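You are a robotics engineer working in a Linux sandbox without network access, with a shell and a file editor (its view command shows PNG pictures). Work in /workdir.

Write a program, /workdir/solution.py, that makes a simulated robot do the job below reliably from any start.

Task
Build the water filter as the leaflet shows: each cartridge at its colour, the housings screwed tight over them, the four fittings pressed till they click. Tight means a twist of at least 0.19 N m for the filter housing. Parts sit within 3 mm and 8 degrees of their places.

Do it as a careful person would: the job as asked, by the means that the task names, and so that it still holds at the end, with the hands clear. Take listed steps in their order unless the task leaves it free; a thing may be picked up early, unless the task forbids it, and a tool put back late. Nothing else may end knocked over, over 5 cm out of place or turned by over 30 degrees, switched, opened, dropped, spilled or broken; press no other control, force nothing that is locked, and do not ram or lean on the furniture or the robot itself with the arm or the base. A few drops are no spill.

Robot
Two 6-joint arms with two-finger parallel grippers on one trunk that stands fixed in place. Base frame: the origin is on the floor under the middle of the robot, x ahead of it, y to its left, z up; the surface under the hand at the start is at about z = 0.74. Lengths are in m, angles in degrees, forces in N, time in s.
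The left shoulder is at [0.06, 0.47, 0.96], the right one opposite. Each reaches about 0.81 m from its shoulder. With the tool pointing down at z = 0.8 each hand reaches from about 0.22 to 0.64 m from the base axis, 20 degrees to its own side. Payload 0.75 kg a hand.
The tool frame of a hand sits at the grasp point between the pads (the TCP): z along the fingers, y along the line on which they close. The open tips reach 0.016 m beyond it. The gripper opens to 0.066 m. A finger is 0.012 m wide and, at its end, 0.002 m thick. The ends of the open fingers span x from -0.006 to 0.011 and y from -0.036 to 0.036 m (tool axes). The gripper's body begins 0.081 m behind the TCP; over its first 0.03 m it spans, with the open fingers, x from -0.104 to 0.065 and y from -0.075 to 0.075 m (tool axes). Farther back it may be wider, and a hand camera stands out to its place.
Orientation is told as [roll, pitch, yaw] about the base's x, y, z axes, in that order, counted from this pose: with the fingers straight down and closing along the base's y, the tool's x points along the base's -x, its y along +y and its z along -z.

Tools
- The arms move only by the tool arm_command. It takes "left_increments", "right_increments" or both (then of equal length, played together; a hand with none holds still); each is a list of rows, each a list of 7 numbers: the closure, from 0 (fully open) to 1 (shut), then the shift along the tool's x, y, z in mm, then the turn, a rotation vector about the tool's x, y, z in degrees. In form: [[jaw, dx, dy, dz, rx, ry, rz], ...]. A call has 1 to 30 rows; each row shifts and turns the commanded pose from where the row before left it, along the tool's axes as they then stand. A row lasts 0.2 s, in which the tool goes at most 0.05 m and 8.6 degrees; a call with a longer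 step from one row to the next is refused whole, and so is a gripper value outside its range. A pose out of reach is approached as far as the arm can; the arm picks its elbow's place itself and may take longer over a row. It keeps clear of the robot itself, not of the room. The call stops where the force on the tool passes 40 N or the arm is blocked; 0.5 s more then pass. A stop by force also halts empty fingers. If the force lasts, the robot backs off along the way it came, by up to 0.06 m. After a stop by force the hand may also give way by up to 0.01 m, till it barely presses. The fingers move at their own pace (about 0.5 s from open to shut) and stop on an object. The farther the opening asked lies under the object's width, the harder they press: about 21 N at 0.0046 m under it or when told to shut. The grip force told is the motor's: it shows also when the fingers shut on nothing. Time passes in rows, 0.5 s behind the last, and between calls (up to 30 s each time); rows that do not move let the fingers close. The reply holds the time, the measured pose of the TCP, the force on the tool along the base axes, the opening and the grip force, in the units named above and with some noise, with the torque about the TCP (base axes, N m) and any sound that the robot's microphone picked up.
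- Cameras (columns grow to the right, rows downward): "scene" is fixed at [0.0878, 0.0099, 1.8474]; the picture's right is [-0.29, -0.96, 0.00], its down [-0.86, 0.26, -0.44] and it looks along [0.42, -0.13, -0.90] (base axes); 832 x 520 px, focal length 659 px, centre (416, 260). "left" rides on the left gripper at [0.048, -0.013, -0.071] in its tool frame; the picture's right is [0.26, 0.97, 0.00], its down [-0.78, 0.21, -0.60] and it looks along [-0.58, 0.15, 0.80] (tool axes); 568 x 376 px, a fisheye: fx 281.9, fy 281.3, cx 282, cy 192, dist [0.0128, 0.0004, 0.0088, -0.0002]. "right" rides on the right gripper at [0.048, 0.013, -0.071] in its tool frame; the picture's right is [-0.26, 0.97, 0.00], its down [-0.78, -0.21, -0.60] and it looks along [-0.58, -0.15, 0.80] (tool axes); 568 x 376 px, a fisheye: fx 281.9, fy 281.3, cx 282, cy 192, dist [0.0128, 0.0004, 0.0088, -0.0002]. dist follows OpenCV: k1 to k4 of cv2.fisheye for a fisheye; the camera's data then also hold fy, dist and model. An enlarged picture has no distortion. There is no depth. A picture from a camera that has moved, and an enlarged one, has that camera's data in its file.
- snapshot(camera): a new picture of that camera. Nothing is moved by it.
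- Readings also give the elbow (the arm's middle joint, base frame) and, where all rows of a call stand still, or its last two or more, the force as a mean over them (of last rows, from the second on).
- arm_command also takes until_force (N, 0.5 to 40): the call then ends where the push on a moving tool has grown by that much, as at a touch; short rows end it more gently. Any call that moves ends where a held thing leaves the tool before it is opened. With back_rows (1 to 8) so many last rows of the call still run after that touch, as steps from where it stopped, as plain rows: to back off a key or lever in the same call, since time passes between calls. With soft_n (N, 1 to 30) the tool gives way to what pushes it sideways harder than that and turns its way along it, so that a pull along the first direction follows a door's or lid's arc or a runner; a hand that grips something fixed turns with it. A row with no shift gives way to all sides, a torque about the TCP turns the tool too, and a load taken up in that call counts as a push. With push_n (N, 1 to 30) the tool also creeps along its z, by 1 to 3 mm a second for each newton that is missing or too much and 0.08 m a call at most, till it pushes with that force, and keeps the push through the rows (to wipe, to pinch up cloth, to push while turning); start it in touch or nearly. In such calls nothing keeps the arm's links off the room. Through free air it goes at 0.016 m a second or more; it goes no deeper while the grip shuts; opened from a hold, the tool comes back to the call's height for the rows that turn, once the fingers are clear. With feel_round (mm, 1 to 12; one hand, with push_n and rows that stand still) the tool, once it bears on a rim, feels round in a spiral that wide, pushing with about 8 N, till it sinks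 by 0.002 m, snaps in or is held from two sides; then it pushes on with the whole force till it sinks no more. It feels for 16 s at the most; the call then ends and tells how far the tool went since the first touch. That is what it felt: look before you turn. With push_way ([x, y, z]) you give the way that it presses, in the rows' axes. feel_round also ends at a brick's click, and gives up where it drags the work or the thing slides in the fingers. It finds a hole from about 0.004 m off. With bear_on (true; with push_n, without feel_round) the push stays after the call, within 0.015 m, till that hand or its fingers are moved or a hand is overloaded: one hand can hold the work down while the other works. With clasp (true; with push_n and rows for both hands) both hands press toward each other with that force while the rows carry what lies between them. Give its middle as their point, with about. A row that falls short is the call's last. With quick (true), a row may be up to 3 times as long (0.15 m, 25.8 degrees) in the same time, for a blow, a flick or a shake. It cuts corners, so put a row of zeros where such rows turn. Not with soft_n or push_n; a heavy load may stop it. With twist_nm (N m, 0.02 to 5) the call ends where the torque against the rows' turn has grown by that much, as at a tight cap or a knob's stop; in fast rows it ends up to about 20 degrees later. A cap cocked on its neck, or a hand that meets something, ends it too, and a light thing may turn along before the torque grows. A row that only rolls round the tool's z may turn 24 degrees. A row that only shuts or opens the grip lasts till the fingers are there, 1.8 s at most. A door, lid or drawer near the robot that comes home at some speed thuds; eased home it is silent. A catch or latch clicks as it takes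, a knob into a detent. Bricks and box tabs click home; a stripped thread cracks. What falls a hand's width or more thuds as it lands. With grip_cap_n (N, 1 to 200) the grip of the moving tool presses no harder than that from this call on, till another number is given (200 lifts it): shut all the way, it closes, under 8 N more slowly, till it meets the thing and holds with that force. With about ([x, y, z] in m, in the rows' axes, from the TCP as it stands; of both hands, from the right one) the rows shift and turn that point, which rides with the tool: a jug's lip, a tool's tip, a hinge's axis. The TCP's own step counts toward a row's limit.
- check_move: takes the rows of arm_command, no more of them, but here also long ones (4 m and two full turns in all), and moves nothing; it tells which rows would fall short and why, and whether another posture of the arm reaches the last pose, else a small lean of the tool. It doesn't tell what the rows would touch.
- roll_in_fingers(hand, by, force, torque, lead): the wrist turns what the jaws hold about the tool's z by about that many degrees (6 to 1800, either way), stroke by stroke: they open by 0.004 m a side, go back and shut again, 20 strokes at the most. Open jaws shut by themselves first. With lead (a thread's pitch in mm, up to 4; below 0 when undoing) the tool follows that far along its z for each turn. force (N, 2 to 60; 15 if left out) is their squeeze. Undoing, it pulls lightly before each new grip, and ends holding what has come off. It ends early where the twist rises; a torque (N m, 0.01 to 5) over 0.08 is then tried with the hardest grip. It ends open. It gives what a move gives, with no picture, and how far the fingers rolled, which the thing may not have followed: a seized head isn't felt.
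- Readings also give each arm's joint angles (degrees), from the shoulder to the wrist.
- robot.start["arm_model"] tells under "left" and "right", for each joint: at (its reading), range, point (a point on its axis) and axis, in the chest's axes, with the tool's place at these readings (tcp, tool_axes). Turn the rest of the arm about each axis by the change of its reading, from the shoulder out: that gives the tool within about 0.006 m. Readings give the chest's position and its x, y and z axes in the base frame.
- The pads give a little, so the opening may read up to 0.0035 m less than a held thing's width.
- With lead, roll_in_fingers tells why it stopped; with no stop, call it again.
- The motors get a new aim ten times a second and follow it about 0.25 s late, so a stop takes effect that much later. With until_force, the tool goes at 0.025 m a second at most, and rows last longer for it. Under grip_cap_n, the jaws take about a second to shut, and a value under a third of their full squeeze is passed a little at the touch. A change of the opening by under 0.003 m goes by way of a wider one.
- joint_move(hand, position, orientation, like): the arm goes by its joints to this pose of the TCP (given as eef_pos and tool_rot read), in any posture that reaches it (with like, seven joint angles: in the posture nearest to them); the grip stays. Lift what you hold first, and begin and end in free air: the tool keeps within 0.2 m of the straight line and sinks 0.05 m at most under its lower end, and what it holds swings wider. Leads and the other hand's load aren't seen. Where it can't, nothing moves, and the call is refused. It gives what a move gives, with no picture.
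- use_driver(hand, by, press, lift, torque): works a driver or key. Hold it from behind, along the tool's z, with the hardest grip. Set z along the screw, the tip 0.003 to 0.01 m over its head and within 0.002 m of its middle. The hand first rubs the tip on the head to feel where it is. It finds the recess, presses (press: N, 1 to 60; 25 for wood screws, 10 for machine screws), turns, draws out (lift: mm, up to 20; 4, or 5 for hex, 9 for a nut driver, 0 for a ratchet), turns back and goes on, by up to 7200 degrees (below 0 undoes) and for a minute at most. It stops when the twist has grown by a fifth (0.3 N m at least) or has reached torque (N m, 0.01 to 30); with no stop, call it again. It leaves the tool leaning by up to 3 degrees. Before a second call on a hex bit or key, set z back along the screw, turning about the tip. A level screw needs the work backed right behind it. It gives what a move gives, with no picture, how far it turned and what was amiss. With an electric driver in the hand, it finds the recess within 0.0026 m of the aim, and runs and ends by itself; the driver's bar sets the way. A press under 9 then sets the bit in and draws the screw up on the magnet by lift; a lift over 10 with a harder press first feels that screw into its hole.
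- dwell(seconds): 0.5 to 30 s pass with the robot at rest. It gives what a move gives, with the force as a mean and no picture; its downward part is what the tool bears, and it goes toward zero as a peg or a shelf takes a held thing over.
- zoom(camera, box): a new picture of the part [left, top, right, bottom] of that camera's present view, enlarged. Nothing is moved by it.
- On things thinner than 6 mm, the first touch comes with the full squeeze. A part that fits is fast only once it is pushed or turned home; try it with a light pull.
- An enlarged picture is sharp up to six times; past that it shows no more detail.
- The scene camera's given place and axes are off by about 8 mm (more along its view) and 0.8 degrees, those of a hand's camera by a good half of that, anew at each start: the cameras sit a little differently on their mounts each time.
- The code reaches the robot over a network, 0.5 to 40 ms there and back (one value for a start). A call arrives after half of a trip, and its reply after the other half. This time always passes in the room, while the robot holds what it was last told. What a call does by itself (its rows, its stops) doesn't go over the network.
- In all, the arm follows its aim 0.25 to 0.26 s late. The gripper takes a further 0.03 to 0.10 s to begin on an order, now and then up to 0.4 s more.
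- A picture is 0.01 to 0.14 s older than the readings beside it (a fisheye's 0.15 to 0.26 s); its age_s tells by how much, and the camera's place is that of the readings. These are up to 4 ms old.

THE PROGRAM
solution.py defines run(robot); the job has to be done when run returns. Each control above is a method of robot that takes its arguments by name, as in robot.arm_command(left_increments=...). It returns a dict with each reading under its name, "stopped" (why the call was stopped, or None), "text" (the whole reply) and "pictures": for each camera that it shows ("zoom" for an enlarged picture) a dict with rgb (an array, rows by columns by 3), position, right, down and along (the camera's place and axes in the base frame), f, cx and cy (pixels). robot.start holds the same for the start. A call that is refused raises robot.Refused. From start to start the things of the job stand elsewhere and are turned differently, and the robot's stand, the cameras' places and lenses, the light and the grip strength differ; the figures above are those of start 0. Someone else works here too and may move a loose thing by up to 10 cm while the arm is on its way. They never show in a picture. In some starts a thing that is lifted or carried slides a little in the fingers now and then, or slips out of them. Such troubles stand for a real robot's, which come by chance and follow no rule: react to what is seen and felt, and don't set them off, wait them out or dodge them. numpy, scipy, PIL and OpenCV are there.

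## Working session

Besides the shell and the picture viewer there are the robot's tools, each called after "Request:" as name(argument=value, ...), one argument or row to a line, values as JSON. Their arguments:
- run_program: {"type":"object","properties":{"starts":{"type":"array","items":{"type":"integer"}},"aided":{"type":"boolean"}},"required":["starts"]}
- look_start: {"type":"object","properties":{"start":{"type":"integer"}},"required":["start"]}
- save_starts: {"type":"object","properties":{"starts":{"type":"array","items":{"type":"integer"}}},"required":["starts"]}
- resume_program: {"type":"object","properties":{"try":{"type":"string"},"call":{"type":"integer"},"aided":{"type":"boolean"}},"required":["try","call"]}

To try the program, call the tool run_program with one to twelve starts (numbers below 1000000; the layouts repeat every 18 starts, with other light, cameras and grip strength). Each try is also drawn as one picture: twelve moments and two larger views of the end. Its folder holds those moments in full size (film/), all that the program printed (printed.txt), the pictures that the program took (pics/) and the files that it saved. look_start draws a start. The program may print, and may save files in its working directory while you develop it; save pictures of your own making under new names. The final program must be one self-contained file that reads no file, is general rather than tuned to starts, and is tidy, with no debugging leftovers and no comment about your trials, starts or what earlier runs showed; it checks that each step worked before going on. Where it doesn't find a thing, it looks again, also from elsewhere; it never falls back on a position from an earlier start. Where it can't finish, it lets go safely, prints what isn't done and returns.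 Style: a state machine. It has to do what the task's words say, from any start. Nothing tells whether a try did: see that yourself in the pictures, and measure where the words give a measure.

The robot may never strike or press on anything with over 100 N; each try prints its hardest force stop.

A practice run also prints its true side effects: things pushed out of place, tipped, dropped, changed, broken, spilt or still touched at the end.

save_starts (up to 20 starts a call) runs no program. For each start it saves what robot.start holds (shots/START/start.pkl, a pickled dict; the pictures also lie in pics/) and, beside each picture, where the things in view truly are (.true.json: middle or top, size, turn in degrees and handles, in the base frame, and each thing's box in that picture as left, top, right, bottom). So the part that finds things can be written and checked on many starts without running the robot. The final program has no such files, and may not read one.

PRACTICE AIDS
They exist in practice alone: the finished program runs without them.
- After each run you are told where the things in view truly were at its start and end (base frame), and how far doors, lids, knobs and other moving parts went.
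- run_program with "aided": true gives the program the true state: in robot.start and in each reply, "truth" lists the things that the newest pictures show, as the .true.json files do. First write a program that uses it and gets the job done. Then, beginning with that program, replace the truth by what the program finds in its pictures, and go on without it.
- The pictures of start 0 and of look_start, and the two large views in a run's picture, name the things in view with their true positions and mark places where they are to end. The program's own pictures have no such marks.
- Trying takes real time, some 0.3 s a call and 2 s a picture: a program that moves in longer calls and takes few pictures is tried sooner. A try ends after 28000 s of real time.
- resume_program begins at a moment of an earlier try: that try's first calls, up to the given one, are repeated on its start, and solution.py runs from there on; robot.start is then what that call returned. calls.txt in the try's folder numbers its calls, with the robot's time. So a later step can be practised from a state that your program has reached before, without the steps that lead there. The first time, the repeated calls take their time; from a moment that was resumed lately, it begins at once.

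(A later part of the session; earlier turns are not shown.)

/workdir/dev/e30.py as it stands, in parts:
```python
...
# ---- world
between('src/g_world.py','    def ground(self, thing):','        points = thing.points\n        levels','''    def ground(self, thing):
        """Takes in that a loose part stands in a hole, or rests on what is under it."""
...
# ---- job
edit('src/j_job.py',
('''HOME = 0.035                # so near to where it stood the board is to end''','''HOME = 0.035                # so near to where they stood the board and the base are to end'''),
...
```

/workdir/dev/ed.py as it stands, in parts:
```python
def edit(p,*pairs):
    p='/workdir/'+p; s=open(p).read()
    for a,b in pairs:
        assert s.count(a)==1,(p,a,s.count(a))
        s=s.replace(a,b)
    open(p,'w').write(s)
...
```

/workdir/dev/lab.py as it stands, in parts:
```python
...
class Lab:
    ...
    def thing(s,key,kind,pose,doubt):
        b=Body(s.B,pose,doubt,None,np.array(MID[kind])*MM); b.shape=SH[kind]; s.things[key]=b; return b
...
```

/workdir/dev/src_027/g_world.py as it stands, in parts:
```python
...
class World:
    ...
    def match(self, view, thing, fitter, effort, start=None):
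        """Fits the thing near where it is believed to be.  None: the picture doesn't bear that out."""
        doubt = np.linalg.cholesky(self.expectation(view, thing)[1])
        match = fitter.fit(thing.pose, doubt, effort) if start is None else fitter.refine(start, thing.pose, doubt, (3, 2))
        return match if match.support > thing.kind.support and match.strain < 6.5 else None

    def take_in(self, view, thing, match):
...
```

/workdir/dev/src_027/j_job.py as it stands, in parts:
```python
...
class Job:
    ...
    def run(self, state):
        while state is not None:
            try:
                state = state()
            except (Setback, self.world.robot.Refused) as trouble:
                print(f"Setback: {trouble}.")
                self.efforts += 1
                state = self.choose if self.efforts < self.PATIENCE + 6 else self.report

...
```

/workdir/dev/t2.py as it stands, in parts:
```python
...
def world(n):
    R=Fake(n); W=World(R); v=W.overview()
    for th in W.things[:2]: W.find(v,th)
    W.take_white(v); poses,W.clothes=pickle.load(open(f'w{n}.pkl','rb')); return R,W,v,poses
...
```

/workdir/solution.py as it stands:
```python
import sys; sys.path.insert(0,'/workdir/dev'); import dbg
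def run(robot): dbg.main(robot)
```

```bash
cd /workdir/dev; python3 - <<'E'
from ed import *
edit('src/g_world.py',("""        return match if match.support > thing.kind.support and match.strain < 6.5 else None
""","""        plain = thing in self.parts and not thing.kind.colour       # with no colour to go by, more of the outline must show
        return match if match.support > thing.kind.support + 0.14 * plain and match.strain < 6.5 else None
"""))
edit('src/j_job.py',("""            except (Setback, self.world.robot.Refused) as trouble:
""","""            except (Setback, self.world.robot.Refused, np.linalg.LinAlgError) as trouble:
"""))
E
cd /workdir; diff -r src dev/src_027; python3 build.py; python3 build.py final; cat build.py; wc solution.py; python3 -m pyflakes solution.py 2>&1 | head; python3 -c "import solution; print('ok')"; grep -n "open(\|pickle\|import \|print(" solution.py; sed -n 1,60p solution.py
```

```text
diff -r src/g_world.py dev/src_027/g_world.py
204,205c204
<         plain = thing in self.parts and not thing.kind.colour       # with no colour to go by, more of the outline must show
<         return match if match.support > thing.kind.support + 0.14 * plain and match.strain < 6.5 else None
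---
>         return match if match.support > thing.kind.support and match.strain < 6.5 else None
diff -r src/j_job.py dev/src_027/j_job.py
48c48
<             except (Setback, self.world.robot.Refused, np.linalg.LinAlgError) as trouble:
---
>             except (Setback, self.world.robot.Refused) as trouble:
import glob,sys
src=''.join(open(f).read() for f in sorted(glob.glob('/workdir/src/*.py')))
open('/workdir/dev/core.py','w').write(src)
if len(sys.argv)>1 and sys.argv[1]=='final': open('/workdir/solution.py','w').write(src)
  2877  17939 147808 solution.py
python3.13: No module named pyflakes
ok
7:import os
8:import re
9:import time
13:from contextlib import contextmanager
14:from dataclasses import dataclass
15:from functools import partial
17:import cv2
18:import numpy as np
19:from scipy.sparse.csgraph import dijkstra
20:from scipy.spatial import ConvexHull
21:from scipy.spatial.transform import Rotation
2554:                print(f"Setback: {trouble}.")
2872:        print(f"Not done: {', '.join(left)}." if left else "The filter is built.")
"""Builds the water filter with two arms, as a state machine over what the cameras show.

Every part has a shape model.  The scene camera finds the parts, the hand cameras measure each
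part against the fingers or against the filter base, and a planner picks grasps that are in reach
and clear of everything else.  Lengths are in metres, angles in radians, poses are 4 x 4 matrices.
"""
import os
import re
import time

os.environ.setdefault("OPENBLAS_NUM_THREADS", "1")

from contextlib import contextmanager
from dataclasses import dataclass
from functools import partial

import cv2
import numpy as np
from scipy.sparse.csgraph import dijkstra
from scipy.spatial import ConvexHull
from scipy.spatial.transform import Rotation

cv2.setNumThreads(1)

DEG = np.pi / 180
MM = 1e-3
UP = np.array([0.0, 0.0, 1.0])


# ---------------------------------------------------------------------------------- geometry

def rot_x(a):
    c, s = np.cos(a), np.sin(a)
    return np.array([[1, 0, 0], [0, c, -s], [0, s, c]])


def rot_y(a):
    c, s = np.cos(a), np.sin(a)
    return np.array([[c, 0, s], [0, 1, 0], [-s, 0, c]])


def rot_z(a):
    c, s = np.cos(a), np.sin(a)
    return np.array([[c, -s, 0], [s, c, 0], [0, 0, 1]])


def rot(vector):
    return Rotation.from_rotvec(vector).as_matrix()


def rotvec(matrix):
    return Rotation.from_matrix(matrix).as_rotvec()


def frame(rotation=None, origin=(0, 0, 0)):
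    pose = np.eye(4)
    if rotation is not None:
        pose[:3, :3] = rotation
    pose[:3, 3] = origin
    return pose
```

```bash
cd /workdir; grep -n -i "trial\|layout\|run 0\|start [0-9]\|debug\|todo\|earlier run\|truth\|measured in\|showed" solution.py; grep -n "#" solution.py | grep -v "# --" | cut -c1-190 | head -90
```

```text
1114:        self.mirages = []       # kinds and places that the scene camera showed and a hand camera did not
151:        self.points = np.zeros((0, 3))      # spread over the surface
352:    support: float      # share of the visible edge points that lie on an edge of the picture
353:    count: int          # visible edge points
354:    strain: float       # how far the pose lies from the guess, in standard deviations
736:    white = np.full(3, 230.0)       # how it shows the top of the filter base
744:STRETCH = 0.6025        # from shoulder to wrist; beyond this the arm follows poorly
749:STRAIGHT = 42 * DEG     # below this the elbow is nearly straight, and the arm needs short rows
750:FRICTION = np.array([[0.13, 0.42, 0.42, 0.16, 0.17, 0.18], [0, 0.78, 0, 0, 0, 0]]) * DEG       # at rest, and per unit of load
752:STIFFNESS = np.array([165.0, 230, 280, 60, 170, 11])          # N m per radian
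824:        self.errors = np.zeros(15)      # joint offsets, shift of the shoulder, unexplained twist
829:        self.trim = np.zeros((2, 6))    # what the joints' play differs from the usual near this posture
833:        self.aim = self.readings                # what the motors were last told
1009:        time.sleep(0.3)         # a picture is older than the readings beside it, so the arm must have come to rest
1027:UNSEEN = Shape().box((200, -800, 740), (950, 500, 880))       # where things may stand
1035:    middle: tuple               # a point near its centre, in millimetres
1036:    rests: tuple                # the ways in which it can rest on a level surface, and their odds
1038:    colour: tuple = None        # the usual colour as View.colours gives it, and the tolerance
1039:    probes: tuple = ()          # heights on its axis where it shows this colour
1040:    bore: float = 0.0           # a radius that passes its bore, in millimetres
1041:    roughness: float = 0.15     # how far its edges may lie from the model's, in millimetres
1042:    support: float = 0.5        # how much of its outline a picture must bear out
1089:    rest: np.ndarray        # the pose in which the thing would rest there
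1114:        self.mirages = []       # kinds and places that the scene camera showed and a hand camera did not
1224:        plain = thing in self.parts and not thing.kind.colour       # with no colour to go by, more of the outline must show
1448:PINCH = np.array([3.5, 0, 13]) * MM         # the point between the fingertips that takes a part
1450:GRAZE = 2.5 * MM                            # so much a grasp may be missed by where the fingertips meet the table
1533:                    askew = max(-kind.shape.distance(apply(pose, pads)).min() / MM - 0.2, 0)        # a pad meets it off the pinch
1564:    support: Thing          # what the part is put on or in; None for the table or the board's top
1565:    local: np.ndarray       # the part's pose there, in the frame of that support
1566:    depth: float            # how far it travels into its place
1567:    slant: np.ndarray = None        # how it may be out of line on its way in, in its own frame
1581:    grasp: np.ndarray       # the tool's pose in the part's frame
1584:    origin: Stop            # where the part was taken from
1594:    first: float            # azimuths in the frame of the base; the hand turns from first down to last
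1596:    at: float               # where it is now
1603:        self.barred = []        # arms and tool poses at which a pick failed
1604:        self.awkward = []       # a part is listed each time that no grasp on it had room
1605:        self.uneven = []        # places where a part met something before it was down
1737:        return costs + 4 * (norm(pinches[:, :2]) > 0.03)        # too far aside to press with
1809:        if move.any():      # beside a hand there is room for a low part in the long block, and no more
1919:        sight = unit(lens[:3, 2] - 0.35 * lens[:3, 1])      # past the fingertips
1946:    grasp: np.ndarray       # the tool's pose in the frame of what it holds
1956:    blockers: list          # parts that must be out of the way first
1970:    NEAREST = 0.255         # the blocks stay this far ahead, for the hands to clear the trunk
2098:SLID = [np.diag([*np.array(slip) * MM, *np.array(swing) * DEG])          # in the fingers, about the pinch
2100:LOOSE_THREAD = 930 * DEG        # so far a housing turns freely
2101:WHOLE_THREAD = 1060 * DEG       # and about here it meets its seal
2102:TIGHT = 0.37                    # N m, as read with the wrist's own friction; a leaning hand has more
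2330:        lag = (9 if thing.kind is HOUSING else 3) * MM      # so far the hand may trail with nothing in its way
2486:                    hold.arm.grip(hold.width + 4 * MM)      # with play, so that the housing isn't turned
2510:HOME = 0.035                # so near to where they stood the board and the base are to end
2519:    thing: Thing = None     # the part, once it sits in this place
2520:    turned: float = 0.0     # how far a housing has been screwed on
2521:    firm: bool = False      # whether the twist ended the last stroke
2522:    proofs: int = 0         # fresh grips in a row that could hardly turn it
2534:    PATIENCE = 14           # setbacks and legs that one step may take
2547:        self.homes = {}         # where the board and the base stood at first
```

```bash
cd /workdir; cp solution.py dev/final_028.py; cp -r src dev/src_028
```

```text
(no output)
```

Request:
run_program(
  starts=[162,163,164,165,166,167,168,169,170,171,172,173],
)

```text
start 162: the program ran to its end; ended at 892 s after 597 calls; force stops 0; side effects: none; picture: runs/028_start162/film.png
truly, at the start (base frame, m): filter base middle [0.417, -0.107, 0.778], turned 19.0 degrees; sediment cartridge middle [0.359, 0.043, 0.795], turned -155.0 degrees; carbon cartridge middle [0.497, 0.166, 0.795], turned 13.0 degrees; fine cartridge middle [0.569, 0.124, 0.795], turned 22.0 degrees; filter housing middle [0.45, -0.27, 0.804], turned 97.0 degrees; filter housing middle [0.53, -0.4, 0.804], turned -90.0 degrees; filter housing middle [0.738, -0.334, 0.795], turned 111.0 degrees; vent stopper middle [0.296, 0.081, 0.754], turned -150.0 degrees; tap knob middle [0.528, -0.297, 0.758], turned -172.0 degrees; inlet elbow middle [0.651, 0.129, 0.757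], turned -102.0 degrees; spout middle [0.365, -0.357, 0.759], turned 12.0 degrees; folded teal t-shirt middle [0.423, -0.558, 0.771], turned -89.0 degrees; water filter parts board middle [0.48, -0.12, 0.752], turned -90.0 degrees; folded teal t-shirt middle [0.416, -0.553, 0.75], turned -91.0 degrees; yellow t-shirt middle [0.643, -0.545, 0.769], its own corners (two of the hem, then the upper outer ends) [[0.692, -0.565, 0.742], [0.626, -0.56, 0.741], [0.558, -0.565, 0.741], [0.709, -0.507, 0.741]], the middle of its top edge [0.589, -0.53, 0.762], 20% lying open; red long-sleeved top middle [0.55, 0.298, 0.768], its own corners (two of the hem, then the upper outer ends) [[0.563, 0.214, 0.744], [0.519, 0.223, 0.741], [0.477, 0.302, 0.755], [0.548, 0.358, 0.755]], the middle of its top edge [0.469, 0.319, 0.753], 15% lying open
truly, at the end (base frame, m): filter base middle [0.419, -0.105, 0.778], turned 17.0 degrees; sediment cartridge middle [0.33, -0.108, 0.838], turned -169.0 degrees; carbon cartridge middle [0.412, -0.082, 0.838], turned -14.0 degrees; fine cartridge middle [0.493, -0.056, 0.838], turned -7.0 degrees; filter housing middle [0.411, -0.082, 0.839], turned 98.0 degrees; filter housing middle [0.493, -0.056, 0.839], turned -72.0 degrees; filter housing middle [0.329, -0.107, 0.839], turned 158.0 degrees; vent stopper middle [0.389, -0.154, 0.785], turned -117.0 degrees; tap knob middle [0.47, -0.126, 0.793], turned -95.0 degrees; inlet elbow middle [0.323, -0.175, 0.79], turned 18.0 degrees; spout middle [0.536, -0.131, 0.825], turned 17.0 degrees
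Setback: the spout needs another grasp.
Setback: the fingers missed the spout.
The filter is built.

start 163: the program ran to its end; ended at 1053 s after 686 calls; force stops 0; side effects: none; picture: runs/028_start163/film.png
truly, at the start (base frame, m): filter base middle [0.417, -0.167, 0.778], turned -93.0 degrees; sediment cartridge middle [0.466, 0.047, 0.795], turned 127.0 degrees; carbon cartridge middle [0.536, 0.116, 0.795], turned 166.0 degrees; fine cartridge middle [0.682, 0.093, 0.795], turned 148.0 degrees; filter housing middle [0.5, -0.399, 0.804], turned -31.0 degrees; filter housing middle [0.58, -0.45, 0.804], turned -90.0 degrees; filter housing middle [0.775, -0.301, 0.767], turned -87.0 degrees; vent stopper middle [0.426, 0.123, 0.763], turned 48.0 degrees; tap knob middle [0.335, -0.368, 0.749], turned 53.0 degrees; inlet elbow middle [0.58, 0.043, 0.757], turned 29.0 degrees; spout middle [0.513, -0.173, 0.759], turned -90.0 degrees; water filter parts board middle [0.53, -0.17, 0.752], turned -90.0 degrees; folded teal t-shirt middle [0.473, -0.608, 0.771], turned -89.0 degrees; folded teal t-shirt middle [0.466, -0.603, 0.75], turned -91.0 degrees; red long-sleeved top middle [0.6, 0.248, 0.768], its own corners (two of the hem, then the upper outer ends) [[0.613, 0.164, 0.744], [0.569, 0.173, 0.741], [0.527, 0.252, 0.755], [0.598, 0.308, 0.755]], the middle of its top edge [0.519, 0.269, 0.753], 15% lying open
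truly, at the end (base frame, m): filter base middle [0.418, -0.167, 0.778], turned -93.0 degrees; sediment cartridge middle [0.446, -0.083, 0.838], turned 123.0 degrees; carbon cartridge middle [0.443, -0.168, 0.838], turned -123.0 degrees; fine cartridge middle [0.438, -0.254, 0.838], turned 116.0 degrees; filter housing middle [0.442, -0.168, 0.839], turned -20.0 degrees; filter housing middle [0.446, -0.082, 0.839], turned -64.0 degrees; filter housing middle [0.437, -0.254, 0.839], turned -24.0 degrees; vent stopper middle [0.382, -0.122, 0.785], turned 91.0 degrees; tap knob middle [0.38, -0.208, 0.793], turned -159.0 degrees; inlet elbow middle [0.386, -0.053, 0.79], turned -92.0 degrees; spout middle [0.353, -0.267, 0.825], turned -94.0 degrees
Setback: the spout needs another grasp.
The filter is built.

start 164: the program ran to its end; ended at 1212 s after 889 calls; force stops 0; side effects: none; picture: runs/028_start164/film.png
truly, at the start (base frame, m): filter base middle [0.595, -0.221, 0.777], turned -29.0 degrees; sediment cartridge middle [0.467, 0.021, 0.795], turned 73.0 degrees; carbon cartridge middle [0.559, 0.057, 0.795], turned 145.0 degrees; fine cartridge middle [0.644, 0.011, 0.795], turned -66.0 degrees; filter housing middle [0.493, -0.4, 0.804], turned -155.0 degrees; filter housing middle [0.53, -0.5, 0.804], turned -90.0 degrees; filter housing middle [0.645, -0.398, 0.804], turned -37.0 degrees; vent stopper middle [0.302, -0.297, 0.754], turned -177.0 degrees; tap knob middle [0.287, -0.108, 0.749], turned -80.0 degrees; inlet elbow middle [0.298, 0.117, 0.748], turned -101.0 degrees; spout middle [0.352, -0.15, 0.759], turned -48.0 degrees; water filter parts board middle [0.48, -0.22, 0.752], turned -90.0 degrees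; folded teal t-shirt middle [0.423, -0.658, 0.771], turned -89.0 degrees
truly, at the end (base frame, m): filter base middle [0.595, -0.229, 0.777], turned -29.0 degrees; sediment cartridge middle [0.534, -0.166, 0.838], turned 59.0 degrees; carbon cartridge middle [0.609, -0.208, 0.836], turned 145.0 degrees; fine cartridge middle [0.684, -0.25, 0.834], turned -67.0 degrees; filter housing middle [0.534, -0.166, 0.838], turned -133.0 degrees; filter housing middle [0.608, -0.208, 0.837], turned -51.0 degrees; filter housing middle [0.683, -0.25, 0.835], turned -39.0 degrees; vent stopper middle [0.539, -0.241, 0.784], turned -150.0 degrees; tap knob middle [0.615, -0.281, 0.79], turned -3.0 degrees; inlet elbow middle [0.479, -0.207, 0.791], turned -30.0 degrees; spout middle [0.657, -0.332, 0.822], turned -31.0 degrees; folded teal t-shirt middle [0.423, -0.658, 0.771], turned -89.0 degrees; folded teal t-shirt middle [0.417, -0.652, 0.75], turned -91.0 degrees
The filter is built.

start 165: the program ran to its end; ended at 1363 s after 771 calls; force stops 0; side effects: none; picture: runs/028_start165/film.png
truly, at the start (base frame, m): filter base middle [0.593, -0.02, 0.777], turned -24.0 degrees; sediment cartridge middle [0.424, 0.171, 0.795], turned -77.0 degrees; carbon cartridge middle [0.549, 0.201, 0.795], turned -70.0 degrees; fine cartridge middle [0.626, 0.185, 0.795], turned -81.0 degrees; filter housing middle [0.47, -0.27, 0.804], turned -90.0 degrees; filter housing middle [0.53, -0.35, 0.804], turned -90.0 degrees; filter housing middle [0.638, -0.186, 0.804], turned -117.0 degrees; vent stopper middle [0.29, -0.075, 0.754], turned -67.0 degrees; tap knob middle [0.342, -0.07, 0.758], turned -157.0 degrees; inlet elbow middle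 [0.301, -0.144, 0.753], turned 173.0 degrees; spout middle [0.547, -0.279, 0.759], turned 21.0 degrees; water filter parts board middle [0.48, -0.07, 0.752], turned -90.0 degrees; red long-sleeved top middle [0.55, 0.348, 0.768], its own corners (two of the hem, then the upper outer ends) [[0.563, 0.264, 0.744], [0.519, 0.273, 0.741], [0.477, 0.352, 0.755], [0.548, 0.408, 0.755]], the middle of its top edge [0.469, 0.369, 0.753], 15% lying open; folded teal t-shirt middle [0.423, -0.508, 0.771], turned -89.0 degrees; folded teal t-shirt middle [0.416, -0.503, 0.75], turned -91.0 degrees
truly, at the end (base frame, m): filter base middle [0.591, -0.031, 0.777], turned -28.0 degrees; sediment cartridge middle [0.528, 0.03, 0.838], turned -76.0 degrees; carbon cartridge middle [0.604, -0.01, 0.836], turned -98.0 degrees; fine cartridge middle [0.68, -0.05, 0.834], turned -170.0 degrees; filter housing middle [0.604, -0.01, 0.837], turned 47.0 degrees; filter housing middle [0.527, 0.03, 0.838], turned -25.0 degrees; filter housing middle [0.68, -0.05, 0.835], turned -85.0 degrees; vent stopper middle [0.535, -0.045, 0.784], turned -4.0 degrees; tap knob middle [0.613, -0.083, 0.79], turned 84.0 degrees; inlet elbow middle [0.474, -0.013, 0.791], turned -27.0 degrees; spout middle [0.656, -0.132, 0.822], turned -28.0 degrees
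Setback: the spout needs another grasp.
The filter is built.

start 166: the program ran to its end; ended at 878 s after 342 calls; force stops 0; side effects: none; picture: runs/028_start166/film.png
truly, at the start (base frame, m): filter base middle [0.399, -0.216, 0.778], turned -164.0 degrees; sediment cartridge middle [0.382, 0.025, 0.795], turned 39.0 degrees; carbon cartridge middle [0.498, 0.102, 0.795], turned -102.0 degrees; fine cartridge middle [0.557, -0.015, 0.795], turned -7.0 degrees; filter housing middle [0.454, -0.364, 0.804], turned -48.0 degrees; filter housing middle [0.48, -0.45, 0.804], turned -90.0 degrees; filter housing middle [0.654, -0.328, 0.774], turned -86.0 degrees; vent stopper middle [0.289, -0.068, 0.763], turned 81.0 degrees; tap knob middle [0.249, 0.025, 0.754], turned -151.0 degrees; inlet elbow middle [0.484, -0.003, 0.757], turned 25.0 degrees; spout middle [0.606, -0.206, 0.754], turned -169.0 degrees; water filter parts board middle [0.43, -0.17, 0.752], turned -90.0 degrees; red long-sleeved top middle [0.5, 0.248, 0.768], its own corners (two of the hem, then the upper outer ends) [[0.513, 0.164, 0.744], [0.469, 0.173, 0.741], [0.427, 0.252, 0.755], [0.498, 0.308, 0.755]], the middle of its top edge [0.419, 0.269, 0.753], 15% lying open
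truly, at the end (base frame, m): filter base middle [0.399, -0.216, 0.778], turned -164.0 degrees; sediment cartridge middle [0.382, 0.025, 0.795], turned 39.0 degrees; carbon cartridge middle [0.498, 0.102, 0.795], turned -102.0 degrees; fine cartridge middle [0.557, -0.015, 0.795], turned -7.0 degrees; filter housing middle [0.387, -0.351, 0.804], turned -51.0 degrees; filter housing middle [0.48, -0.45, 0.804], turned -90.0 degrees; filter housing middle [0.654, -0.328, 0.774], turned -86.0 degrees; vent stopper middle [0.289, -0.068, 0.763], turned 81.0 degrees; tap knob middle [0.249, 0.025, 0.754], turned -151.0 degrees; inlet elbow middle [0.484, -0.003, 0.757], turned 25.0 degrees; spout middle [0.606, -0.206, 0.754], turned -169.0 degrees; folded teal t-shirt middle [0.373, -0.608, 0.771], turned -89.0 degrees; folded teal t-shirt middle [0.366, -0.603, 0.75], turned -91.0 degrees
Setback: the fine cartridge is not to be found.
Setback: the inlet elbow is not where it was.
Setback: the fine cartridge is not to be found.
Setback: the fine cartridge is not to be found.
Setback: the fine cartridge is not to be found.
Setback: the fine cartridge is not to be found.
Not done: sediment cartridge, carbon cartridge, fine cartridge, housing, housing, housing, vent stopper, tap knob, inlet elbow, spout.

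start 167: the program ran to its end; ended at 998 s after 616 calls; force stops 0; side effects: none; picture: runs/028_start167/film.png
truly, at the start (base frame, m): filter base middle [0.488, -0.068, 0.778], turned 169.0 degrees; sediment cartridge middle [0.558, 0.14, 0.795], turned 21.0 degrees; carbon cartridge middle [0.58, 0.205, 0.795], turned -90.0 degrees; fine cartridge middle [0.652, 0.072, 0.795], turned 13.0 degrees; filter housing middle [0.492, -0.322, 0.804], turned 114.0 degrees; filter housing middle [0.58, -0.35, 0.804], turned -90.0 degrees; filter housing middle [0.688, -0.24, 0.804], turned -165.0 degrees; vent stopper middle [0.364, 0.089, 0.763], turned -45.0 degrees; tap knob middle [0.737, -0.312, 0.749], turned -15.0 degrees; inlet elbow middle [0.463, 0.244, 0.757], turned -82.0 degrees; spout middle [0.578, -0.292, 0.759], turned 7.0 degrees; red long-sleeved top middle [0.6, 0.348, 0.768], its own corners (two of the hem, then the upper outer ends) [[0.613, 0.264, 0.744], [0.569, 0.273, 0.741], [0.527, 0.352, 0.755], [0.598, 0.408, 0.755]], the middle of its top edge [0.519, 0.369, 0.753], 15% lying open; folded teal t-shirt middle [0.473, -0.508, 0.771], turned -89.0 degrees; water filter parts board middle [0.53, -0.07, 0.752], turned -90.0 degrees
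truly, at the end (base frame, m): filter base middle [0.485, -0.067, 0.778], turned 169.0 degrees; sediment cartridge middle [0.565, -0.107, 0.838], turned 99.0 degrees; carbon cartridge middle [0.481, -0.09, 0.838], turned -72.0 degrees; fine cartridge middle [0.397, -0.073, 0.838], turned -28.0 degrees; filter housing middle [0.48, -0.09, 0.839], turned 136.0 degrees; filter housing middle [0.565, -0.107, 0.839], turned -70.0 degrees; filter housing middle [0.396, -0.073, 0.839], turned -129.0 degrees; vent stopper middle [0.535, -0.038, 0.785], turned 108.0 degrees; tap knob middle [0.45, -0.023, 0.793], turned -42.0 degrees; inlet elbow middle [0.602, -0.051, 0.79], turned 169.0 degrees; spout middle [0.395, 0.013, 0.825], turned 169.0 degrees
The filter is built.

start 168: the program ran to its end; ended at 1216 s after 743 calls; force stops 0; side effects: none; picture: runs/028_start168/film.png
truly, at the start (base frame, m): filter base middle [0.536, -0.116, 0.777], turned -171.0 degrees; sediment cartridge middle [0.371, 0.071, 0.795], turned -21.0 degrees; carbon cartridge middle [0.458, 0.094, 0.795], turned 51.0 degrees; fine cartridge middle [0.594, 0.064, 0.795], turned -146.0 degrees; filter housing middle [0.436, -0.328, 0.804], turned 138.0 degrees; filter housing middle [0.48, -0.45, 0.804], turned -90.0 degrees; filter housing middle [0.68, -0.366, 0.768], turned -85.0 degrees; vent stopper middle [0.51, 0.13, 0.763], turned 45.0 degrees; tap knob middle [0.345, -0.143, 0.758], turned -2.0 degrees; inlet elbow middle [0.262, -0.041, 0.754], turned -169.0 degrees; spout middle [0.34, -0.259, 0.759], turned -100.0 degrees; water filter parts board middle [0.43, -0.17, 0.752], turned -90.0 degrees; folded teal t-shirt middle [0.373, -0.608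, 0.771], turned -89.0 degrees; red long-sleeved top middle [0.5, 0.248, 0.768], its own corners (two of the hem, then the upper outer ends) [[0.513, 0.164, 0.744], [0.469, 0.173, 0.741], [0.427, 0.252, 0.755], [0.498, 0.308, 0.755]], the middle of its top edge [0.419, 0.269, 0.753], 15% lying open; folded teal t-shirt middle [0.367, -0.602, 0.75], turned -91.0 degrees
truly, at the end (base frame, m): filter base middle [0.544, -0.118, 0.777], turned -170.0 degrees; sediment cartridge middle [0.634, -0.127, 0.834], turned -26.0 degrees; carbon cartridge middle [0.549, -0.142, 0.836], turned 30.0 degrees; fine cartridge middle [0.465, -0.156, 0.838], turned 165.0 degrees; filter housing middle [0.549, -0.142, 0.837], turned 132.0 degrees; filter housing middle [0.634, -0.127, 0.835], turned -80.0 degrees; filter housing middle [0.464, -0.156, 0.838], turned 165.0 degrees; vent stopper middle [0.58, -0.073, 0.782], turned -51.0 degrees; tap knob middle [0.495, -0.09, 0.792], turned 52.0 degrees; inlet elbow middle [0.648, -0.062, 0.785], turned -171.0 degrees; spout middle [0.432, -0.077, 0.826], turned -171.0 degrees; folded teal t-shirt middle [0.373, -0.608, 0.771], turned -89.0 degrees; folded teal t-shirt middle [0.367, -0.602, 0.75], turned -91.0 degrees
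The filter is built.

start 169: the program ran to its end; ended at 1275 s after 729 calls; force stops 0; side effects: none; picture: runs/028_start169/film.png
truly, at the start (base frame, m): filter base middle [0.595, -0.083, 0.777], turned -20.0 degrees; sediment cartridge middle [0.437, 0.173, 0.795], turned -161.0 degrees; carbon cartridge middle [0.517, 0.189, 0.795], turned -136.0 degrees; fine cartridge middle [0.59, 0.071, 0.795], turned 105.0 degrees; filter housing middle [0.476, -0.23, 0.804], turned 3.0 degrees; filter housing middle [0.53, -0.35, 0.804], turned -90.0 degrees; filter housing middle [0.572, -0.265, 0.804], turned 96.0 degrees; vent stopper middle [0.394, -0.185, 0.763], turned -88.0 degrees; tap knob middle [0.722, -0.236, 0.749], turned -101.0 degrees; inlet elbow middle [0.416, 0.078, 0.757], turned -26.0 degrees; spout middle [0.306, -0.306, 0.756], turned -11.0 degrees; water filter parts board middle [0.48, -0.07, 0.752], turned -90.0 degrees; folded teal t-shirt middle [0.423, -0.508, 0.771], turned -89.0 degrees; folded teal t-shirt middle [0.416, -0.503, 0.75], turned -91.0 degrees; red long-sleeved top middle [0.55, 0.348, 0.768], its own corners (two of the hem, then the upper outer ends) [[0.563, 0.264, 0.744], [0.519, 0.273, 0.741], [0.477, 0.352, 0.755], [0.548, 0.408, 0.755]], the middle of its top edge [0.469, 0.369, 0.753], 15% lying open; yellow t-shirt middle [0.643, -0.495, 0.769], its own corners (two of the hem, then the upper outer ends) [[0.692, -0.515, 0.742], [0.626, -0.51, 0.741], [0.558, -0.515, 0.741], [0.709, -0.457, 0.741]], the middle of its top edge [0.589, -0.48, 0.762], 20% lying open
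truly, at the end (base frame, m): filter base middle [0.61, -0.071, 0.777], turned -30.0 degrees; sediment cartridge middle [0.551, -0.007, 0.838], turned -147.0 degrees; carbon cartridge middle [0.625, -0.051, 0.836], turned 116.0 degrees; fine cartridge middle [0.699, -0.094, 0.833], turned 117.0 degrees; filter housing middle [0.55, -0.007, 0.838], turned -43.0 degrees; filter housing middle [0.624, -0.051, 0.836], turned -120.0 degrees; filter housing middle [0.699, -0.094, 0.834], turned -40.0 degrees; vent stopper middle [0.554, -0.082, 0.784], turned -119.0 degrees; tap knob middle [0.63, -0.124, 0.79], turned -26.0 degrees; inlet elbow middle [0.495, -0.047, 0.791], turned -31.0 degrees; spout middle [0.671, -0.176, 0.821], turned -31.0 degrees
The filter is built.

start 170: the program ran to its end; ended at 1140 s after 706 calls; force stops 0; side effects: none; picture: runs/028_start170/film.png
truly, at the start (base frame, m): filter base middle [0.525, -0.12, 0.778], turned -90.0 degrees; sediment cartridge middle [0.463, 0.051, 0.795], turned -144.0 degrees; carbon cartridge middle [0.534, 0.144, 0.795], turned 33.0 degrees; fine cartridge middle [0.628, 0.027, 0.795], turned 170.0 degrees; filter housing middle [0.436, -0.345, 0.804], turned 165.0 degrees; filter housing middle [0.53, -0.4, 0.804], turned -90.0 degrees; filter housing middle [0.564, -0.305, 0.804], turned 110.0 degrees; vent stopper middle [0.434, 0.15, 0.763], turned 129.0 degrees; tap knob middle [0.315, -0.083, 0.758], turned -76.0 degrees; inlet elbow middle [0.431, -0.033, 0.757], turned -44.0 degrees; spout middle [0.328, -0.191, 0.753], turned -13.0 degrees; water filter parts board middle [0.48, -0.12, 0.752], turned -90.0 degrees; folded teal t-shirt middle [0.423, -0.558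, 0.771], turned -89.0 degrees; folded teal t-shirt middle [0.417, -0.552, 0.75], turned -91.0 degrees
truly, at the end (base frame, m): filter base middle [0.533, -0.12, 0.778], turned -90.0 degrees; sediment cartridge middle [0.557, -0.034, 0.838], turned -158.0 degrees; carbon cartridge middle [0.557, -0.12, 0.838], turned -35.0 degrees; fine cartridge middle [0.558, -0.206, 0.838], turned 50.0 degrees; filter housing middle [0.556, -0.034, 0.839], turned -45.0 degrees; filter housing middle [0.558, -0.206, 0.839], turned -75.0 degrees; filter housing middle [0.557, -0.12, 0.839], turned -12.0 degrees; vent stopper middle [0.495, -0.077, 0.785], turned 32.0 degrees; tap knob middle [0.497, -0.163, 0.793], turned 135.0 degrees; inlet elbow middle [0.494, -0.008, 0.79], turned -90.0 degrees; spout middle [0.474, -0.224, 0.825], turned -91.0 degrees
Setback: the spout needs another grasp.
The filter is built.

start 171: the program ran to its end; ended at 1237 s after 771 calls; force stops 0; side effects: none; picture: runs/028_start171/film.png
truly, at the start (base frame, m): filter base middle [0.591, -0.086, 0.776], turned 176.0 degrees; sediment cartridge middle [0.377, 0.034, 0.795], turned -51.0 degrees; carbon cartridge middle [0.523, 0.12, 0.795], turned -174.0 degrees; fine cartridge middle [0.579, 0.041, 0.795], turned -179.0 degrees; filter housing middle [0.487, -0.261, 0.804], turned -42.0 degrees; filter housing middle [0.515, -0.397, 0.804], turned -90.0 degrees; filter housing middle [0.616, -0.273, 0.804], turned 122.0 degrees; vent stopper middle [0.474, 0.166, 0.763], turned 111.0 degrees; tap knob middle [0.585, -0.393, 0.758], turned 36.0 degrees; inlet elbow middle [0.39, -0.079, 0.757], turned 124.0 degrees; spout middle [0.366, -0.388,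 0.759], turned 44.0 degrees; folded teal t-shirt middle [0.423, -0.558, 0.771], turned -89.0 degrees; folded teal t-shirt middle [0.417, -0.552, 0.75], turned -91.0 degrees; water filter parts board middle [0.465, -0.117, 0.752], turned -90.0 degrees; yellow t-shirt middle [0.644, -0.545, 0.769], its own corners (two of the hem, then the upper outer ends) [[0.692, -0.565, 0.742], [0.626, -0.559, 0.741], [0.558, -0.565, 0.741], [0.709, -0.507, 0.741]], the middle of its top edge [0.589, -0.53, 0.762], 20% lying open
truly, at the end (base frame, m): filter base middle [0.61, -0.074, 0.776], turned -174.0 degrees; sediment cartridge middle [0.699, -0.089, 0.833], turned -101.0 degrees; carbon cartridge middle [0.613, -0.097, 0.835], turned -153.0 degrees; fine cartridge middle [0.529, -0.106, 0.838], turned 157.0 degrees; filter housing middle [0.528, -0.106, 0.838], turned -9.0 degrees; filter housing middle [0.699, -0.089, 0.834], turned 171.0 degrees; filter housing middle [0.614, -0.098, 0.836], turned 149.0 degrees; vent stopper middle [0.649, -0.032, 0.781], turned -124.0 degrees; tap knob middle [0.564, -0.042, 0.791], turned -48.0 degrees; inlet elbow middle [0.751, -0.086, 0.748], turned -36.0 degrees; spout middle [0.363, -0.387, 0.759], turned 44.0 degrees
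Setback: no way to take the inlet elbow.
Setback: no way to take the inlet elbow.
Setback: no way to take the inlet elbow.
Setback: no way to take the inlet elbow.
Setback: no way to take the inlet elbow.
Setback: the inlet elbow does not sit in its place.
Setback: the inlet elbow is not where it was.
Setback: no way to take the inlet elbow.
Setback: no way to take the inlet elbow.
Setback: no way to take the inlet elbow.
Setback: no way to take the inlet elbow.
Setback: no way to take the inlet elbow.
Not done: inlet elbow, spout.

start 172: the program ran to its end; ended at 808 s after 562 calls; force stops 0; side effects: none; picture: runs/028_start172/film.png
truly, at the start (base frame, m): filter base middle [0.475, -0.17, 0.778], turned -90.0 degrees; sediment cartridge middle [0.453, 0.022, 0.795], turned 92.0 degrees; carbon cartridge middle [0.543, 0.089, 0.795], turned -58.0 degrees; fine cartridge middle [0.645, -0.032, 0.786], turned 11.0 degrees; filter housing middle [0.412, -0.342, 0.804], turned 1.0 degrees; filter housing middle [0.48, -0.45, 0.804], turned -90.0 degrees; filter housing middle [0.647, -0.353, 0.795], turned -4.0 degrees; vent stopper middle [0.317, -0.048, 0.763], turned 176.0 degrees; tap knob middle [0.25, -0.122, 0.754], turned -17.0 degrees; inlet elbow middle [0.418, 0.075, 0.757], turned -88.0 degrees; spout middle [0.306, -0.302, 0.759], turned 150.0 degrees; water filter parts board middle [0.43, -0.17, 0.752], turned -90.0 degrees; folded teal t-shirt middle [0.373, -0.608, 0.771], turned -89.0 degrees; folded teal t-shirt middle [0.366, -0.603, 0.75], turned -91.0 degrees; red long-sleeved top middle [0.5, 0.248, 0.768], its own corners (two of the hem, then the upper outer ends) [[0.513, 0.164, 0.744], [0.469, 0.173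, 0.741], [0.427, 0.252, 0.755], [0.498, 0.308, 0.755]], the middle of its top edge [0.419, 0.269, 0.753], 15% lying open; yellow t-shirt middle [0.593, -0.595, 0.769], its own corners (two of the hem, then the upper outer ends) [[0.642, -0.615, 0.742], [0.576, -0.61, 0.741], [0.508, -0.615, 0.741], [0.659, -0.557, 0.741]], the middle of its top edge [0.539, -0.58, 0.762], 20% lying open
truly, at the end (base frame, m): filter base middle [0.476, -0.171, 0.778], turned -90.0 degrees; sediment cartridge middle [0.501, -0.085, 0.838], turned 77.0 degrees; carbon cartridge middle [0.501, -0.171, 0.838], turned -119.0 degrees; fine cartridge middle [0.501, -0.256, 0.838], turned 83.0 degrees; filter housing middle [0.5, -0.257, 0.839], turned -3.0 degrees; filter housing middle [0.5, -0.171, 0.839], turned -73.0 degrees; filter housing middle [0.501, -0.085, 0.839], turned 26.0 degrees; vent stopper middle [0.438, -0.128, 0.785], turned 116.0 degrees; tap knob middle [0.44, -0.214, 0.793], turned 164.0 degrees; inlet elbow middle [0.439, -0.059, 0.79], turned -90.0 degrees; spout middle [0.416, -0.274, 0.825], turned -91.0 degrees; folded teal t-shirt middle [0.373, -0.608, 0.771], turned -89.0 degrees; folded teal t-shirt middle [0.366, -0.603, 0.75], turned -91.0 degrees
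The filter is built.

start 173: the program ran to its end; ended at 821 s after 578 calls; force stops 0; side effects: none; picture: runs/028_start173/film.png
truly, at the start (base frame, m): filter base middle [0.44, -0.178, 0.778], turned -3.0 degrees; sediment cartridge middle [0.458, 0.072, 0.795], turned 104.0 degrees; carbon cartridge middle [0.576, 0.115, 0.795], turned 23.0 degrees; fine cartridge middle [0.683, 0.11, 0.786], turned -96.0 degrees; filter housing middle [0.499, -0.32, 0.804], turned 106.0 degrees; filter housing middle [0.53, -0.4, 0.804], turned -90.0 degrees; filter housing middle [0.71, -0.32, 0.767], turned -91.0 degrees; vent stopper middle [0.402, -0.017, 0.763], turned 3.0 degrees; tap knob middle [0.293, -0.308, 0.749], turned 107.0 degrees; inlet elbow middle [0.333, -0.034, 0.757], turned -55.0 degrees; spout middle [0.627, -0.194, 0.753], turned -145.0 degrees; water filter parts board middle [0.48, -0.12, 0.752], turned -90.0 degrees; folded teal t-shirt middle [0.423, -0.558, 0.771], turned -89.0 degrees; folded teal t-shirt middle [0.417, -0.552, 0.75], turned -91.0 degrees; red long-sleeved top middle [0.55, 0.298, 0.768], its own corners (two of the hem, then the upper outer ends) [[0.563, 0.214, 0.744], [0.519, 0.223, 0.741], [0.477, 0.302, 0.755], [0.548, 0.358, 0.755]], the middle of its top edge [0.469, 0.319, 0.753], 15% lying open
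truly, at the end (base frame, m): filter base middle [0.441, -0.177, 0.778], turned -3.0 degrees; sediment cartridge middle [0.356, -0.148, 0.838], turned -35.0 degrees; carbon cartridge middle [0.442, -0.153, 0.838], turned -71.0 degrees; fine cartridge middle [0.528, -0.158, 0.838], turned -99.0 degrees; filter housing middle [0.528, -0.158, 0.839], turned 121.0 degrees; filter housing middle [0.442, -0.153, 0.839], turned -58.0 degrees; filter housing middle [0.356, -0.149, 0.839], turned -150.0 degrees; vent stopper middle [0.396, -0.213, 0.785], turned 45.0 degrees; tap knob middle [0.482, -0.216, 0.793], turned 43.0 degrees; inlet elbow middle [0.327, -0.209, 0.79], turned -3.0 degrees; spout middle [0.541, -0.243, 0.825], turned -3.0 degrees
The filter is built.
```

```bash
cd /workdir; ls runs/028_start166 runs/028_start166/pics | head -50; cat dev/replay.py
```

```text
runs/028_start166:
calls.txt
film
film.png
pics
printed.txt
solution.py

runs/028_start166/pics:
000_left.json
000_left.png
000_right.json
000_right.png
000_scene.json
000_scene.png
007_zoom.json
007_zoom.png
008_zoom.json
008_zoom.png
009_zoom.json
009_zoom.png
010_zoom.json
010_zoom.png
011_zoom.json
011_zoom.png
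013_zoom.json
013_zoom.png
014_zoom.json
014_zoom.png
015_zoom.json
015_zoom.png
016_zoom.json
016_zoom.png
017_zoom.json
017_zoom.png
018_zoom.json
018_zoom.png
020_zoom.json
020_zoom.png
021_zoom.json
021_zoom.png
022_zoom.json
022_zoom.png
024_zoom.json
024_zoom.png
026_zoom.json
026_zoom.png
027_zoom.json
027_zoom.png
028_zoom.json
"""Replays the first survey of a run from its recorded scene pictures."""
from shapefit import *
import pickle,time,sys,json,glob
np.set_printoptions(precision=2,suppress=True,linewidth=200)
def pic(f):
    c=json.load(open(f)); c['rgb']=cv2.imread(f[:-4]+'png')[...,::-1].copy(); return c
class Replay:
    def __init__(s,run):
        d=f'/workdir/runs/{run}/pics/'; s.N=int(run.split('start')[1]); s.start=pickle.load(open(f'/workdir/shots/{s.N%18}/start.pkl','rb')); s.n=0
        s.L=s.start['pictures']['scene']=pic(d+'000_scene.json'); Z=[]
        for f in sorted(glob.glob(d+'*_zoom.json'),key=lambda f:int(f.split('/')[-1].split('_')[0])):
            if json.load(open(f))['position']!=s.L['position']: break
            Z.append(pic(f))
        s.M=dict(Z[0],rgb=np.vstack([np.hstack([Z[0]['rgb'],Z[1]['rgb']]),np.hstack([Z[2]['rgb'],Z[3]['rgb']])])); s.Z=sorted(Z[4:],key=lambda z:z['f'])
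        for h,sg in (('left',1),('right',-1)):
            s.start[h+'_eef_pos']=[.06+.28*np.cos(70*DEG),sg*(.47+.28*np.sin(70*DEG)),1.06]; s.start[h+'_tool_rot']=[0,0,sg*70]
    def zoom(s,camera,box):
        s.n+=1; L=s.L; k=832/(box[2]-box[0]); c=dict(L,f=L['f']*k,cx=(L['cx']-box[0])*k,cy=(L['cy']-box[1])*k); out=None
        for src in [s.M]+(s.Z if k>2.1 else []):
            r=c['f']/src['f']; A=np.array([[r,0,c['cx']-r*src['cx']+(r-1)/2],[0,r,c['cy']-r*src['cy']+(r-1)/2]])
            im=cv2.warpAffine(src['rgb'],A,(832,520),flags=cv2.INTER_CUBIC,borderMode=cv2.BORDER_REPLICATE); m=cv2.warpAffine(np.ones((src['rgb'].shape[:2]),np.uint8),A,(832,520),flags=cv2.INTER_NEAREST)>0
            if out is None: out=im
            else: out[m]=im[m]
        c['rgb']=out; return {'pictures':{'zoom':c}}
def truth(n):
    t=json.load(open(f'/workdir/shots/{n%18}/pics/000_scene.true.json')); return t if isinstance(t,list) else t['things']
def fix_of(W,T):
    tb=[t for t in T if t['name']=='filter base'][0]; return frame(rot_z(tb['yaw']*DEG),[*tb['centre'][:2],.7824])@inverse(W.base.pose)
if __name__=='__main__':
    from fake import check
    for run in sys.argv[1:]:
        R=Replay(run); W=World(R); t=time.time(); W.survey(); T=truth(R.N)
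        print(run,f'{time.time()-t:.0f}s z{R.n}',check(W,T) if any(t['name']=='filter base' for t in T) else [t.kind.name for t in W.things if not t.known],flush=True)
        if os.environ.get('SAVE'): pickle.dump(([(th.known,th.pose) for th in W.things],W.clothes),open(f'/workdir/dev/w{R.N%18}.pkl','wb'))
```

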